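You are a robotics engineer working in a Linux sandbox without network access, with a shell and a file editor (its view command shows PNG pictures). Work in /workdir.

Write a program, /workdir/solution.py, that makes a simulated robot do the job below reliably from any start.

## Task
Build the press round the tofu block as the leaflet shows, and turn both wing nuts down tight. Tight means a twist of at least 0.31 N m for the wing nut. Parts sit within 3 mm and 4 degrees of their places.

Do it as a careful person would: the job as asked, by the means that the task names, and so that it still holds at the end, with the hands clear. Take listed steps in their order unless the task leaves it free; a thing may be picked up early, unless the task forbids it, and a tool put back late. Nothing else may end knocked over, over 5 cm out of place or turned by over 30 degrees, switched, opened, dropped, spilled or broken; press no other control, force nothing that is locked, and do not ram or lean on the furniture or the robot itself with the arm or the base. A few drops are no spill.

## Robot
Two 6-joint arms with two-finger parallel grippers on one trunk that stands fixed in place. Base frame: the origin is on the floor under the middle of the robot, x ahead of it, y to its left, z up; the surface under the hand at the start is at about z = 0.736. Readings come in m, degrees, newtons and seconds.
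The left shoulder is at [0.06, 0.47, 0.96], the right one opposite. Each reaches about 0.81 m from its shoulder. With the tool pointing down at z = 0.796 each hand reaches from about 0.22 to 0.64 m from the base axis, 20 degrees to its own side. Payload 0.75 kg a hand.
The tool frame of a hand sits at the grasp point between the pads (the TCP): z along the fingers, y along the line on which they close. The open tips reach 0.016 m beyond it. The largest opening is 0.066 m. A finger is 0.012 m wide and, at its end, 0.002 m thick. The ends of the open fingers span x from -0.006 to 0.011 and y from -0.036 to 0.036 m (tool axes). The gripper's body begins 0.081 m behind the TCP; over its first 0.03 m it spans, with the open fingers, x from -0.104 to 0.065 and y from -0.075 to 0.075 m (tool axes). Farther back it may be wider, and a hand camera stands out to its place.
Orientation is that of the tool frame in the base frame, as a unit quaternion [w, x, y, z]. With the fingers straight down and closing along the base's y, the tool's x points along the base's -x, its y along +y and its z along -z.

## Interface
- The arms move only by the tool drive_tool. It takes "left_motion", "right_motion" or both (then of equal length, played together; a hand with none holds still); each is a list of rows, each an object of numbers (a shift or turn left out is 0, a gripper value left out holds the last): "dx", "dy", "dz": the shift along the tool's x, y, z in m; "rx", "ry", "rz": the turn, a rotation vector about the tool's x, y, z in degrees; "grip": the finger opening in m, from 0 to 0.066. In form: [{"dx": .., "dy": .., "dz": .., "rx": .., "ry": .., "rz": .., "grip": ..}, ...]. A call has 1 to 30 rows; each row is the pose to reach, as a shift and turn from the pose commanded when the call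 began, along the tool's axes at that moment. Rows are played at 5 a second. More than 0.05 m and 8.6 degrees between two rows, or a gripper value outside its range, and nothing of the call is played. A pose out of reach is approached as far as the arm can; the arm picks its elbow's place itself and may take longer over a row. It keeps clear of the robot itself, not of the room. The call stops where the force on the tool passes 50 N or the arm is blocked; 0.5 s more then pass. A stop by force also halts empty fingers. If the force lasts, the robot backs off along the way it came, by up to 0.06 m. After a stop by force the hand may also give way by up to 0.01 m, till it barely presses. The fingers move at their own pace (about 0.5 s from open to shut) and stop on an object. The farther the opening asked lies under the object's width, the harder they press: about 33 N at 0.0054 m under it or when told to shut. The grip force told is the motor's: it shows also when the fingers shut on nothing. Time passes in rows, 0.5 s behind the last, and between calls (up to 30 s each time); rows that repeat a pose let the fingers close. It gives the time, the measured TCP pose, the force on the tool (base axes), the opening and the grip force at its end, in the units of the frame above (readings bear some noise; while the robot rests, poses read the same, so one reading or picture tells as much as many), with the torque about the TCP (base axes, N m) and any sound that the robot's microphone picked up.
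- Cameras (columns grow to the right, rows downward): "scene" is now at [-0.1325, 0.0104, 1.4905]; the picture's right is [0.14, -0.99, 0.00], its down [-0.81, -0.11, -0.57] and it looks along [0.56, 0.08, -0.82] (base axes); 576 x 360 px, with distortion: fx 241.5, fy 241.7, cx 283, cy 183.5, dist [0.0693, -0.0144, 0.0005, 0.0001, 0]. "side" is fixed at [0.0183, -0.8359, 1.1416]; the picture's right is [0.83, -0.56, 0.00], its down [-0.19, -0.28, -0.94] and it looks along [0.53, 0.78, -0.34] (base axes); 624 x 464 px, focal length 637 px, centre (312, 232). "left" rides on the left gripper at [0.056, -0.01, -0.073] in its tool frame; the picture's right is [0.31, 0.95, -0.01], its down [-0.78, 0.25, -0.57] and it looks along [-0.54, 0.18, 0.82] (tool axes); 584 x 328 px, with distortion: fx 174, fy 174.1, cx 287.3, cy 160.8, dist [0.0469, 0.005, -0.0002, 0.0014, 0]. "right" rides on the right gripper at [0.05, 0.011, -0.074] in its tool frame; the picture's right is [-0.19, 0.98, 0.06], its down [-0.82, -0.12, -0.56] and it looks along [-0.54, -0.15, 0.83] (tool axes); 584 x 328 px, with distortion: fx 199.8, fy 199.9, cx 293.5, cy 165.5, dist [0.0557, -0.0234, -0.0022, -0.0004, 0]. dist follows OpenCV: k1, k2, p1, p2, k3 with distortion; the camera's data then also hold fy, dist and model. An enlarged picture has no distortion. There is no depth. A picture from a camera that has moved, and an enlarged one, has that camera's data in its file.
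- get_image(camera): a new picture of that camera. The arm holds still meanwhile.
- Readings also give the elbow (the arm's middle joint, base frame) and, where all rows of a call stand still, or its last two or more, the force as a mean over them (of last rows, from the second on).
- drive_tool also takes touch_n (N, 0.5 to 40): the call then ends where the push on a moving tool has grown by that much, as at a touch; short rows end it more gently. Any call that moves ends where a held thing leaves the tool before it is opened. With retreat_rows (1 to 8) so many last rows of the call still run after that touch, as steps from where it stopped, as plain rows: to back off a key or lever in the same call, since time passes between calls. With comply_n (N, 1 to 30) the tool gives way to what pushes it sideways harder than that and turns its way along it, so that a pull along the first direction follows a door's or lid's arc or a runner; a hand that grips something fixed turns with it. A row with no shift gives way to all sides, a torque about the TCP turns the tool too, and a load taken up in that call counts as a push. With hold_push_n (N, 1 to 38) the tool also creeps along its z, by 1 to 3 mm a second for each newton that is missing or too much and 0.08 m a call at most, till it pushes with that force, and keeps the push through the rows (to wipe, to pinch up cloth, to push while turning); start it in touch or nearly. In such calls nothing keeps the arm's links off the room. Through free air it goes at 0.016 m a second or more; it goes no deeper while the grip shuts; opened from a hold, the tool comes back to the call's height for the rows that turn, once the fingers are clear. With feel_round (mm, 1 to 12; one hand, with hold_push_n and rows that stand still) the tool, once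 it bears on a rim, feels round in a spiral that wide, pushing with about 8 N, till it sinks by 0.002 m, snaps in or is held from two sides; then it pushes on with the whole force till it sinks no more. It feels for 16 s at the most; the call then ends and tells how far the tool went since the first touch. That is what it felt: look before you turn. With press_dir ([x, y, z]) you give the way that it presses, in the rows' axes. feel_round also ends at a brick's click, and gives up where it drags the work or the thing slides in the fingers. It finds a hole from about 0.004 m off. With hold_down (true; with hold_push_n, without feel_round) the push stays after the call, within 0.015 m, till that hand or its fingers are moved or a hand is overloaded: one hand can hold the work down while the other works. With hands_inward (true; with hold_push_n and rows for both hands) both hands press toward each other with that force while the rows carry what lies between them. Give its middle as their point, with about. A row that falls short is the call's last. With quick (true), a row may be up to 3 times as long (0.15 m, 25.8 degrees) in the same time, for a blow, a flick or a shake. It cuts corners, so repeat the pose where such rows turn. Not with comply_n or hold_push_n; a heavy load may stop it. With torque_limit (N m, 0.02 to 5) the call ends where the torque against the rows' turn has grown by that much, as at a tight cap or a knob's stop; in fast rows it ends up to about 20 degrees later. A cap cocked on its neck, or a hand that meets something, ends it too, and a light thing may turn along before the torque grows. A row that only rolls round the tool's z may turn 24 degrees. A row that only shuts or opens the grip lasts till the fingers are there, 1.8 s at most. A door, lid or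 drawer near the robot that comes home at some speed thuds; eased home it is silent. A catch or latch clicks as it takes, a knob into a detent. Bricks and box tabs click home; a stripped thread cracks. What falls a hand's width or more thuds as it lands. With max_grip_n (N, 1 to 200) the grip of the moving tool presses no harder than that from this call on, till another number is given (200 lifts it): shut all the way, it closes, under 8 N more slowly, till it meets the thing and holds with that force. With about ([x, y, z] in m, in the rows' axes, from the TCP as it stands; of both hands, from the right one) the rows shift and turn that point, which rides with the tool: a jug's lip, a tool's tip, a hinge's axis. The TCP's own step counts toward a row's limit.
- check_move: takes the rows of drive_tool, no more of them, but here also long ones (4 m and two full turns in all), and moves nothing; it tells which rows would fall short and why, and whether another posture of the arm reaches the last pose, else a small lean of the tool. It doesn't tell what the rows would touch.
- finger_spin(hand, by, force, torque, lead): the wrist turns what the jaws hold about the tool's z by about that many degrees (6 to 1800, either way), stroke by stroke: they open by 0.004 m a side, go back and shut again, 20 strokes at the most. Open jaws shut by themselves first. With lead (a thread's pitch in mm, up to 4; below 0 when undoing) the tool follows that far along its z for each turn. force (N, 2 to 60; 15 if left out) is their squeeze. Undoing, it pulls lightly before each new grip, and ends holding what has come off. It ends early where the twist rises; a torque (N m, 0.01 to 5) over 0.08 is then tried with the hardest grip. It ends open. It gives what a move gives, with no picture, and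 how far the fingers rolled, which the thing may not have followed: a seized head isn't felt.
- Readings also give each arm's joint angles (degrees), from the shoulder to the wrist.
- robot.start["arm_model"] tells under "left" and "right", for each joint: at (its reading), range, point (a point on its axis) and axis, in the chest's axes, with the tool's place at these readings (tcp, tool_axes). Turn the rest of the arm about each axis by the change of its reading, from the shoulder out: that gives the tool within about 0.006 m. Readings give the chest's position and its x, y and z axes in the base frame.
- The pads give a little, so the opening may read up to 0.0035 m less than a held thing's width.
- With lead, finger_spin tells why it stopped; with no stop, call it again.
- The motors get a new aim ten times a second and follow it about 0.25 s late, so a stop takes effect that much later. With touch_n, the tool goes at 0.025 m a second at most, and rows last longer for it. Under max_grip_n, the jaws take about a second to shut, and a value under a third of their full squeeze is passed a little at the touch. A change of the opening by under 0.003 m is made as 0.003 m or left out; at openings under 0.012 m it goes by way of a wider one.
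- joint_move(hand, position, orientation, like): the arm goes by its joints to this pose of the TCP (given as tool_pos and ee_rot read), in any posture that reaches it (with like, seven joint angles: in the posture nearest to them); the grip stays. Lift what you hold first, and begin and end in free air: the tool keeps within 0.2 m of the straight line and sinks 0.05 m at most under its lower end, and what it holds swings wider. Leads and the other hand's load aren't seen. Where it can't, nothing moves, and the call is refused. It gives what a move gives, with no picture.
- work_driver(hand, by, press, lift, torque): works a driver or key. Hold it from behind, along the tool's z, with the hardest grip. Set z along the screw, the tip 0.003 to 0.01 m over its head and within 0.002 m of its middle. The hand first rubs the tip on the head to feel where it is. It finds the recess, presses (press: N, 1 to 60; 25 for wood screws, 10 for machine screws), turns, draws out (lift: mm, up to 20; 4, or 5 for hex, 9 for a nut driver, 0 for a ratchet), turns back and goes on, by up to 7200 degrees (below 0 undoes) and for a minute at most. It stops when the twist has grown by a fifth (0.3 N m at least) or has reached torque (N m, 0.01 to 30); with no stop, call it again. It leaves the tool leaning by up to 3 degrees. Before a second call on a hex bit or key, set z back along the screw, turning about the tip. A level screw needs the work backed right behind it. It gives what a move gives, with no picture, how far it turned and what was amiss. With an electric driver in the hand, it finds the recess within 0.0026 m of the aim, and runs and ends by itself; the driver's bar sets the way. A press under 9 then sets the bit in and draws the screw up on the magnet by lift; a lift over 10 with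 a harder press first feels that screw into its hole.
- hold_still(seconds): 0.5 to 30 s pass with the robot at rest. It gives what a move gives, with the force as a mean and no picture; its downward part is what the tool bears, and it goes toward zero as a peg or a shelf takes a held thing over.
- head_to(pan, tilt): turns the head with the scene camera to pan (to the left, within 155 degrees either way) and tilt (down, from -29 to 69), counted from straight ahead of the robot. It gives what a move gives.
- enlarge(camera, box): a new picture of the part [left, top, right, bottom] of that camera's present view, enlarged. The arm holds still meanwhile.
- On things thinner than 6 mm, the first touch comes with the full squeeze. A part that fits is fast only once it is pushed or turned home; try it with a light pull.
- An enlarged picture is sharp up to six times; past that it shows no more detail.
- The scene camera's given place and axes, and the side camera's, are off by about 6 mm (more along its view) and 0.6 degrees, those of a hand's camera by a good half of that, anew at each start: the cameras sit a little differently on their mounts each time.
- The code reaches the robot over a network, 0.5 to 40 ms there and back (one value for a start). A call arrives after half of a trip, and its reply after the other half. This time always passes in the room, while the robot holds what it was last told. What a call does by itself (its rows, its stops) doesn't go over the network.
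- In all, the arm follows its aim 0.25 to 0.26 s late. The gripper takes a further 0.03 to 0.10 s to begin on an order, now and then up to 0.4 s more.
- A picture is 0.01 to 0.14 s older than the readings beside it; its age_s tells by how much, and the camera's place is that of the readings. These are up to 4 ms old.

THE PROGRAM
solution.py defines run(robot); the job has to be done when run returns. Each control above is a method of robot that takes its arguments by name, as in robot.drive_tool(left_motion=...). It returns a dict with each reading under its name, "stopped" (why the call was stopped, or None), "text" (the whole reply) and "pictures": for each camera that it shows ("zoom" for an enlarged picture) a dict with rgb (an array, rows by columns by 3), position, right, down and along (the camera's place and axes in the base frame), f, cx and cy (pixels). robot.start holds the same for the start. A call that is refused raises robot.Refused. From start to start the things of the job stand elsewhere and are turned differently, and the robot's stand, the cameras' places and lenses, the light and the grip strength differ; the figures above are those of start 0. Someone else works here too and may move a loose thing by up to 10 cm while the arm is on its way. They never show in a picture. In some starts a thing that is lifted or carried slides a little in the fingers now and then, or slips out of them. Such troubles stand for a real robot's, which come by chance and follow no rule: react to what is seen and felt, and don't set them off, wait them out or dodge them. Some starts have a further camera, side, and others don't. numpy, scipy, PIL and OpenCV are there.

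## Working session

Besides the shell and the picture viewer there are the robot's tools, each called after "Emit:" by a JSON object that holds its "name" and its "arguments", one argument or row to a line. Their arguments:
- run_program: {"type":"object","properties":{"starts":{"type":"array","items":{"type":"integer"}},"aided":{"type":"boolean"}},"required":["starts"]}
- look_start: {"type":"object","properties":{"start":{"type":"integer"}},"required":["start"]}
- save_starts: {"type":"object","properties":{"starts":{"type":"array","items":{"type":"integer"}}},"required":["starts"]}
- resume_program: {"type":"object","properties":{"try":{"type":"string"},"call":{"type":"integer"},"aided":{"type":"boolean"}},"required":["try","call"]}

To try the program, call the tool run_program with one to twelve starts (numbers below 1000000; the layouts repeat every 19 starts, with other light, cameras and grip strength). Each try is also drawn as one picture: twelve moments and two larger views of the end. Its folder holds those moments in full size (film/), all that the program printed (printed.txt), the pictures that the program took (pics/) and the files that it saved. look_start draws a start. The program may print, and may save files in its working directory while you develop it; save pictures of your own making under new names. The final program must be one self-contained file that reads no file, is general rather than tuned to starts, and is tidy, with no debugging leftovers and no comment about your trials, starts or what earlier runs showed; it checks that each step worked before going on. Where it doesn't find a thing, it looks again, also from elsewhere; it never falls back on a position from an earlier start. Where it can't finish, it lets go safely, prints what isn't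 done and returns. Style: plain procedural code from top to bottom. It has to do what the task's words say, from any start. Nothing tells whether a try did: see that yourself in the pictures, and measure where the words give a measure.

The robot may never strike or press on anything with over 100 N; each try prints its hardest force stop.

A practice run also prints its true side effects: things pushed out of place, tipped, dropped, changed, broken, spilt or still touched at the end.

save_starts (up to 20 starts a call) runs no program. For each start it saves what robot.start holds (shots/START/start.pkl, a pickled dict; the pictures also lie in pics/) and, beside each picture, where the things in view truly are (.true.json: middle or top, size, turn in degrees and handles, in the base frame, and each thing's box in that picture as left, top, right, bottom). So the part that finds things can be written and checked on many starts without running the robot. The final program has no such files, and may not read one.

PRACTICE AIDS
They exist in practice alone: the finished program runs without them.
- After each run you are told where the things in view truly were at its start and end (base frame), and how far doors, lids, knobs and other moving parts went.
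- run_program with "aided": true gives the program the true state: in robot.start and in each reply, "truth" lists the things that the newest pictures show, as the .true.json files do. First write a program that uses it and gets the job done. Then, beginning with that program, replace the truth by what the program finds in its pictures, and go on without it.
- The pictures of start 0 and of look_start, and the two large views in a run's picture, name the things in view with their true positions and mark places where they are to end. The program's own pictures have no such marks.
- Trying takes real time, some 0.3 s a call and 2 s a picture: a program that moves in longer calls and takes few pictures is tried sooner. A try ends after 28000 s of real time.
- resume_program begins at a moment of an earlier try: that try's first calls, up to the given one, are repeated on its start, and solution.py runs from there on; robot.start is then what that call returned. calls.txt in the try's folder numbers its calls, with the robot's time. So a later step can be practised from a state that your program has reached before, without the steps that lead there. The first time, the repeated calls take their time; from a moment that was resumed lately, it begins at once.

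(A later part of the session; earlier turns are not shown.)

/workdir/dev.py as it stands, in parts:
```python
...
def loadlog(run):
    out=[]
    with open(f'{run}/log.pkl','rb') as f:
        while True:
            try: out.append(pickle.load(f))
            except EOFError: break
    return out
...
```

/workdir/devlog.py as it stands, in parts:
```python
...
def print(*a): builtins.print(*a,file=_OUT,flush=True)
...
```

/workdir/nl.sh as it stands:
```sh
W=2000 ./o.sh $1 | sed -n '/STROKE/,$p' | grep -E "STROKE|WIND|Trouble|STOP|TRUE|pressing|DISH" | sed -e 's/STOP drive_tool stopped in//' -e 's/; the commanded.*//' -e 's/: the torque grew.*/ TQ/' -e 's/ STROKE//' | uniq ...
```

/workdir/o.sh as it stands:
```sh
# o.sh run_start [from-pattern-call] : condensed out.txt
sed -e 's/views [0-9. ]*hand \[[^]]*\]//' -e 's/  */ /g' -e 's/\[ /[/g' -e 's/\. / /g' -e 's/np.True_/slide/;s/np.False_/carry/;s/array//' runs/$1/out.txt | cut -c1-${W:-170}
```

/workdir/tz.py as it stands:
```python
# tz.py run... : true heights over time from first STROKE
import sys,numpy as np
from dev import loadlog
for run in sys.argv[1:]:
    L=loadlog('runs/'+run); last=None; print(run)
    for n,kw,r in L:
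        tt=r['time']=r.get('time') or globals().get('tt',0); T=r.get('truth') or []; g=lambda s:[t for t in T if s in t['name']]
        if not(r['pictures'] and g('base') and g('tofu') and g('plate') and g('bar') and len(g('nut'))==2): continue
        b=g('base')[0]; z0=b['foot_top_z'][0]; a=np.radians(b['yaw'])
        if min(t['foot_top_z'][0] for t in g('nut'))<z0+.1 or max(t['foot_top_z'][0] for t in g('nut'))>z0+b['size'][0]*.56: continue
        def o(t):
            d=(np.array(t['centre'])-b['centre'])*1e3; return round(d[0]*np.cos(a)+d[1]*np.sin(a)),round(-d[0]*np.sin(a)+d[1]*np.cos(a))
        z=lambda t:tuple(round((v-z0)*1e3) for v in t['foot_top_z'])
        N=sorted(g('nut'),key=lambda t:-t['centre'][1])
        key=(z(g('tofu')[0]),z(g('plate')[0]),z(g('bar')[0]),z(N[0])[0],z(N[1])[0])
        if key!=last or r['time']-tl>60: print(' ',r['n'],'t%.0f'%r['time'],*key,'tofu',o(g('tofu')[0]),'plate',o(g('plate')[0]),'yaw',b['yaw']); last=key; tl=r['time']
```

```bash
cd /workdir; python - <<'E'
from dev import *
for run,a in (('027_start22',700),('027_start19',690),('027_start25',700)):
    L=loadlog('runs/'+run); last=None; print(run,end=' ')
    for n,kw,r in L[a:]:
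        T=r.get('truth') or []; g=lambda s:[t for t in T if s in t['name']]
        if not(r['pictures'] and g('base') and len(g('nut'))==2): continue
        N=sorted(g('nut'),key=lambda t:-t['centre'][1]); b=g('base')[0]
        key=tuple(int((t['yaw']-b['yaw'])%360) for t in N)
        if key!=last: print(r['n'],key,end='; '); last=key
    print()
E
W=2000 ./o.sh 027_start22 | sed -n '/checkpoint 80/,/checkpoint 87/p' | grep -v sink | cut -c1-520 | head -24
```

```text
027_start22 700 (279, 273); 709 (100, 93); 800 (79, 89); 803 (77, 89); 876 (77, 63); 981 (57, 63); 1035 (50, 63); 
027_start19 692 (92, 97); 753 (28, 310); 827 (28, 285); 872 (27, 285); 
027_start25 700 (275, 274); 714 (95, 94); 769 (2, 72); 
 checkpoint 800
 [804] look base m 0.98/247 moved [-0.7 1.6 0 0 0 -0.6]
 centre [1 -0.9 1.5 0.1 -0.1 -0.2] 1.4
 pressing [0 0.1 0.2 -0.1 0.5 0.1] [-2.7, 2.2, 10.2]
 [816] look nut m 0.91/223 moved [-0.3 0.2 0.6 0 0 0.6]
 NUT h -0.92 right base [353.2 -19.6] 85.7
 centre [0.8 -0.2 0 0.1 0.1 -0.2] 0.8
 centre [-0.5 -1 -1.2 -0.4 0.8 -0.1] 1.2
 centre [-0.2 -0.9 -1.5 -0.4 0.7 -0.1] 1.0
 centre [0.1 -0.2 -1.4 -0.2 0.6 -0.1] 0.3
 centre [0.4 -1.2 -1.3 -0.7 0.6 -0.1] 1.4
 centre [0.7 -0.8 -1 -0.6 0.4 -0.2] 1.1
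 centre [0.7 -0.7 -1 -0.5 0.4 -0.2] 1.0
 centre [0.6 -0.8 -1 -0.6 0.5 -0.2] 1.0
 centre [0.6 -0.8 -1 -0.6 0.5 -0.2] 1.0
 centre [0.5 -1 -1 -0.6 0.5 -0.2] 1.2
 centre [0.5 -1 -1 -0.6 0.5 -0.2] 1.2
 centre [0.5 -1 -1 -0.6 0.5 -0.2] 1.2
 WIND right fr 0.05 op 24.6 0.7:0.01 1.9:0.01 2.5:0.04 3.7:0.02 4.6:0.03 5.9:0.02 6.6:0.01 7.7:0.02 8.6:0.02 9.6:0.03 10.8:0.05 11.8:0.01 12.5:0.09 13.7:0.03 14.9:0.03 15.6:-0.01 16.9:-0.01 17.5:0.04 18.8:0.04 19.7:0.03 20.4:0.05 21.6:0.05 22.7:0.05 23.5:0.04 24.6:0.06 25.3:0.04 26.8:0.04 27.7:0.05 28.2:0.04 29.5:0.04 30.4:0.02 31.5:0.02 32.8:0.01 33.7:0.06 34.7:-0.01 36.0:0.03 36.8:0.05 False False
 TRUE yaw -95.0 t 2.2 p !(10.0 0.9 -2.8 1) b !(1.0 0.1 -2.8 1) c !(-0.5 0.2 -2.3 0) c !(0.6 -1.2 -2.3 0) n !(-0.5 0.2 -2.5 0) n !(-0.4 -1.3 -2.5 0)
 checkpoint 876
```

```bash
cd /workdir; sed -i "s/'yaw',b\['yaw'\])/'yaw',b['yaw'],[int((t['yaw']-b['yaw'])%360) for t in N])/" tz.py; for r in 024_start1 024_start5 024_start7 024_start8 025_start19 025_start21 025_start24; do echo $r; python tz.py $r | sed 's/, /,/g' | cut -c1-100 | awk '{k=$3$4$6$7$9$11; if(k!=l)print; l=k}' | tail -9; done
```

```text
024_start1
024_start5
  742 t1203 (27,67) (67,102) (102,120) 131 131 tofu (-1,1) plate (0,0) yaw -96.0 [327,248]
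  794 t1256 (27,67) (67,102) (102,120) 131 130 tofu (-1,1) plate (0,0) yaw -96.0 [327,73]
  842 t1304 (27,67) (67,102) (101,120) 131 130 tofu (0,1) plate (1,0) yaw -95.0 [326,252]
  895 t1357 (26,67) (67,101) (101,119) 131 129 tofu (0,1) plate (3,0) yaw -95.0 [326,72]
  941 t1404 (26,67) (66,100) (100,119) 131 129 tofu (0,1) plate (4,0) yaw -95.0 [326,252]
  996 t1461 (26,67) (66,100) (100,119) 130 129 tofu (0,1) plate (3,0) yaw -95.0 [145,251]
  1105 t1572 (26,67) (66,100) (100,119) 129 129 tofu (0,1) plate (3,0) yaw -95.0 [144,252]
  1158 t1628 (27,67) (67,102) (101,120) 130 130 tofu (0,1) plate (3,0) yaw -96.0 [352,252]
  1206 t1691 (27,67) (67,102) (101,120) 130 130 tofu (0,1) plate (3,-1) yaw -97.0 [351,252]
024_start7
  1077 t1639 (27,68) (68,103) (102,124) 134 132 tofu (1,0) plate (1,0) yaw -100.0 [326,72]
  1125 t1689 (27,68) (68,103) (102,124) 134 131 tofu (1,0) plate (1,0) yaw -101.0 [327,252]
  1181 t1750 (27,68) (68,103) (102,123) 133 131 tofu (1,0) plate (2,0) yaw -104.0 [156,252]
  1249 t1826 (27,68) (67,102) (102,122) 133 131 tofu (0,0) plate (2,1) yaw -105.0 [336,252]
  1298 t1877 (26,68) (67,102) (102,121) 132 131 tofu (1,0) plate (3,0) yaw -108.0 [160,252]
  1358 t1945 (26,68) (67,102) (102,121) 131 131 tofu (1,1) plate (3,1) yaw -108.0 [339,252]
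  1416 t2009 (26,68) (67,102) (102,121) 131 131 tofu (0,1) plate (2,1) yaw -108.0 [160,252]
  1471 t2068 (26,68) (66,102) (101,120) 131 130 tofu (0,0) plate (3,0) yaw -110.0 [159,85]
  1494 t2096 (26,68) (66,102) (102,120) 131 131 tofu (1,0) plate (3,0) yaw -116.0 [160,146]
024_start8
  771 t1287 (26,66) (66,100) (100,118) 131 129 tofu (1,0) plate (0,1) yaw -94.0 [138,71]
  791 t1315 (26,66) (66,100) (100,118) 130 129 tofu (1,0) plate (0,1) yaw -94.0 [318,70]
  826 t1367 (26,66) (66,100) (100,118) 129 129 tofu (1,0) plate (0,1) yaw -95.0 [319,71]
  938 t1483 (26,66) (66,100) (100,119) 129 128 tofu (1,1) plate (0,2) yaw -95.0 [319,72]
  991 t1536 (26,66) (66,100) (99,119) 129 127 tofu (1,0) plate (1,1) yaw -96.0 [319,252]
  1071 t1624 (26,66) (65,100) (99,119) 129 127 tofu (1,0) plate (1,1) yaw -96.0 [139,197]
  1122 t1676 (26,66) (65,99) (99,118) 128 127 tofu (1,0) plate (2,1) yaw -97.0 [321,197]
  1167 t1721 (26,66) (65,99) (99,117) 127 127 tofu (0,0) plate (1,1) yaw -96.0 [140,197]
  1190 t1749 (26,66) (66,100) (100,118) 128 128 tofu (0,0) plate (1,1) yaw -96.0 [79,197]
025_start19
  1176 t1886 (27,69) (68,104) (104,122) 138 133 tofu (1,1) plate (1,0) yaw -90.0 [135,59]
  1197 t1919 (27,69) (68,104) (104,122) 137 133 tofu (1,0) plate (1,0) yaw -90.0 [312,59]
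  1224 t1961 (27,69) (68,104) (104,122) 136 133 tofu (1,1) plate (2,0) yaw -90.0 [312,58]
  1237 t1982 (27,69) (68,104) (104,122) 135 133 tofu (1,0) plate (2,0) yaw -91.0 [134,59]
  1262 t2022 (27,69) (68,104) (104,122) 134 133 tofu (1,1) plate (2,0) yaw -92.0 [135,59]
  1274 t2042 (27,69) (68,104) (104,122) 133 133 tofu (1,1) plate (2,0) yaw -92.0 [315,59]
  1388 t2172 (27,69) (68,104) (104,122) 133 133 tofu (1,0) plate (2,0) yaw -92.0 [98,59]
  1466 t2249 (27,68) (68,104) (103,123) 132 133 tofu (0,0) plate (1,-1) yaw -92.0 [278,59]
  1544 t2328 (27,68) (68,103) (103,123) 132 133 tofu (0,1) plate (0,-1) yaw -94.0 [239,59]
025_start21
  1528 t2243 (25,63) (63,96) (96,113) 123 123 tofu (0,1) plate (-2,0) yaw -94.0 [103,27]
  1605 t2319 (25,63) (63,95) (95,113) 123 122 tofu (0,0) plate (2,0) yaw -93.0 [103,205]
  1680 t2392 (24,63) (62,95) (94,113) 123 122 tofu (1,1) plate (2,1) yaw -93.0 [103,30]
  1790 t2523 (24,63) (62,95) (95,113) 122 122 tofu (2,0) plate (2,1) yaw -95.0 [281,31]
  1866 t2598 (24,63) (62,95) (95,112) 121 122 tofu (5,0) plate (1,1) yaw -95.0 [102,30]
  1941 t2672 (24,62) (61,94) (94,112) 121 122 tofu (1,0) plate (-2,0) yaw -95.0 [286,30]
  1943 t2672 (24,63) (61,94) (94,112) 121 122 tofu (1,0) plate (-2,0) yaw -95.0 [286,30]
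  2019 t2748 (24,62) (61,94) (93,112) 120 122 tofu (-2,0) plate (-3,-1) yaw -96.0 [108,31]
  2067 t2794 (24,63) (62,94) (94,112) 121 122 tofu (-2,0) plate (-3,-1) yaw -96.0 [30,31]
025_start24
  1070 t1766 (27,67) (67,102) (102,120) 131 131 tofu (0,0) plate (0,0) yaw -90.0 [318,244]
  1197 t1906 (27,67) (67,102) (102,120) 131 130 tofu (1,0) plate (1,0) yaw -90.0 [138,29]
  1274 t1981 (27,67) (67,102) (101,120) 131 130 tofu (0,1) plate (1,1) yaw -90.0 [138,205]
  1295 t2017 (27,67) (67,102) (101,120) 131 130 tofu (2,1) plate (3,1) yaw -90.0 [138,205]
  1389 t2110 (27,67) (67,101) (101,120) 130 130 tofu (4,0) plate (3,0) yaw -90.0 [278,205]
  1465 t2184 (26,67) (67,101) (101,120) 129 130 tofu (2,0) plate (-1,0) yaw -90.0 [99,205]
  1544 t2262 (26,67) (66,101) (100,120) 129 130 tofu (-1,0) plate (0,-1) yaw -90.0 [278,205]
  1622 t2340 (26,67) (66,101) (100,120) 129 130 tofu (-3,0) plate (-1,0) yaw -90.0 [267,205]
  1697 t2415 (26,67) (66,100) (100,120) 128 130 tofu (-4,-1) plate (-1,0) yaw -90.0 [233,205]
```

```bash
cd /workdir
echo == 20; W=170 ./o.sh 027_start20 | grep -v -E "sink|centre|grip " | sed -n '/PLAN tofu/,$p' | head -12; echo == 23;  W=170 ./o.sh 027_start23 | grep -v -E "sink|centre|grip " | grep -E "PLAN plate|pressing"; W=170 ./o.sh 027_start23 | grep -v -E "sink|centre|grip " | grep -m1 -B4 -A5 Trouble; echo == 27;  W=170 ./o.sh 027_start27 | grep -v -E "sink|centre|grip " | grep -m3 -B9 -A4 Trouble; echo == 24;  W=170 ./o.sh 027_start24 | grep -E "PLAN|Troub|pressing"
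```

```text
== 20
== 23
PLAN plate 11.0 right DRAG 
 pressing [1.3 0.2 -1.2 -0 -0.7 -0.3] [-1.9, -1.4, 5.4]
PLAN plate 1.7 right at [0 0 23.] tilt 34 lean -7 w25 o51 
 [380] look nut m 0.85/213 moved [0.2 0.1 0.1 0 0 1 ]
 NUT h 6.54 right base [355.1 -32.5] 90.2
 TRUE yaw -89.0 t 1.2 p 0.5 b 1.6 c 1.3 c 1.3 n !(0.6 0.1 7.2 0)
 checkpoint 382
Trouble: no hand can take the nut where it is.
 review
 search nut [('0.70', ([772., 226., 736.])), ('0.67', array([777., 116., 736.]))]
Trouble: no hand can take the nut where it is.
 review
 search nut [('0.70', ([772., 225., 736.])), ('0.66', array([777., 116., 736.]))]
== 27
 [322] look collar m 0.87/169 moved [-0 -0.1 -0 0 -0.2 0.1]
 rub [0.3 -1 11.5 0.3 0.2 0.2]
 opened 46.699999999999996
 [340] look collar m 0.92/157 moved [-0.4 0.5 0.7 -0.4 -0.2 -0.1]
 PLACED collar [-0.7 1.1 0.2 0.3 0 -0.1]
 TRUE yaw -92.0 t 0.0 p 1.4 b 1.0 c 0.6 c 0.9
 checkpoint 341
PLAN nut 1.1 right at [0 3 9.] tilt 0 lean 0 w42 o66 
 [348] look nut m 0.96/216 moved [0.3 -0.4 0 0 0 -0.5]
Trouble: the nut has shifted.
 review dish 0.98 [-0.3 -2.4 -0.1]
PLAN nut 1.5 right at [0 3 8.] tilt -0 lean -12 w42 o66 (slide, ([-33.7, 62.6, 0 , 0 , 0 , -30 ]))
 [358] look nut m 0.95/231 moved [0.2 -0.4 0 0 0 -0.4]
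 pick miss [0.4 -0.5 2.1 0.1 -0.2 0.1] opening 41.300000000000004 of 41.94436301314748
--
 checkpoint 533
 [539] look nut m 0.19/208 moved [-0 -0.2 0.5 0 0 8.2]
 [539] look nut m 0.23/158 moved [-0.5 1.9 -9.2 0 0 9.6]
 [542] look nut m 0.12/212 moved [0 -0.1 -0.3 0 0 -8.4]
 [542] look nut m 0.34/164 moved [-2.5 -0.2 -8.7 0 0 -17 ]
 [545] look nut m 0.16/219 moved [-0 -0 0.1 0 0 7.3]
 [545] look nut m 0.52/175 moved [1.7 -3.5 2.3 0 0 15.9]
 [548] look nut m 0.10/227 moved [0 -0.1 1 0 0 4.7]
 [548] look nut m 0.05/207 moved [0.3 0.5 -10.2 0 0 -52.2]
Trouble: a nut is not on its rod.
 review
 DOUBT nut 0.6678669796025861 59
 DOUBT nut 0.4219074844051515 59
Trouble: the nut has left its place.
 review
 search nut [('0.80', ([518., -157., 736.])), ('0.69', array([835., -183., 736.]))]
 DOUBT tofu 0.6748416906035986 56
PLAN nut 2.6 right at [17 0 11.] tilt 0 lean 7 w4 o13 (slide, ([12.2, 32.4, 0 , 0 , 0 , 0 ]))
== 24
PLAN dish 2.9 right at [-72 24 6.] tilt -0 lean -24 w3 o13 (slide, ([-98.5, -50 , 0 , 0 , 0 , -15 ]))
PLAN tofu 0.0 right at [0 0 12.] tilt 12 lean 0 w51 o66 
PLAN plate 11.3 right DRAG 
 pressing [1.7 -1 1 0.5 -0.5 -0.4] [-4.1, -1.6, 8.9]
PLAN plate 5.9 right at [0 0 25.] tilt -12 lean -15 w24 o40 (carry, ([-139.7, -103.9, 0 , 0 , 0 , -15 ]))
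Trouble: the fingers did not get round the plate.
PLAN plate 6.0 right at [0 0 25.] tilt -12 lean -15 w24 o40 (carry, ([-139.8, -103.9, 0 , 0 , 0 , -15 ]))
Trouble: the fingers did not get round the plate.
PLAN plate 6.0 right at [0 0 25.] tilt -24 lean -15 w24 o40 (carry, ([-139.2, -103.5, 0 , 0 , 0 , -15 ]))
PLAN plate 0.0 right at [0 0 17.] tilt 0 lean 0 w24 o50 
PLAN bar 9.5 left at [45 0 9.] tilt -12 lean -15 w28 o36 (carry, ([-70.3, 272.1, 0 , 0 , 0 , -15 ]))
PLAN bar 0.0 left at [0 0 5.] tilt 12 lean 0 w28 o54 
PLAN collar 0.0 left at [0 0 4.] tilt -0 lean 0 w21 o47 
PLAN collar 0.5 left at [0 0 6.] tilt 10 lean -33 w21 o47 
PLAN nut 0.0 right at [-0 -3 9.] tilt 0 lean 0 w42 o66 
PLAN nut 6.6 right at [-0 -2 11.] tilt -0 lean -42 w42 o66 (carry, ([-285.9, 435.6, 0 , 0 , 0 , 45 ]))
PLAN nut 0.1 left at [0 3 9.] tilt 0 lean 0 w42 o66 
```

```bash
cd /workdir && ls && wc -l src/*.py
```

```text
ba.py
build.py
dev.py
devlog.py
ed.py
jd.py
jl.py
lint.py
m.py
mont.py
nl.sh
o.sh
pics
runs
shots
sim.py
solution.py
src
start0
t1.py
t10.py
t11.py
t12.py
t13.py
t14.py
t15.py
t16.py
t17.py
t2.py
t3.py
t4.py
t5.py
t6.py
t7.py
t8.py
t9.py
tr.py
tz.py
which.py
   103 src/a_geometry.py
   233 src/b_shapes.py
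   287 src/c_vision.py
    74 src/d_search.py
   100 src/e_kinematics.py
   210 src/f_motion.py
   301 src/g_look.py
   291 src/h_plan.py
   157 src/i_steps.py
    64 src/j_base.py
   237 src/k_build.py
   187 src/l_nuts.py
    85 src/n_run.py
  2329 total
```

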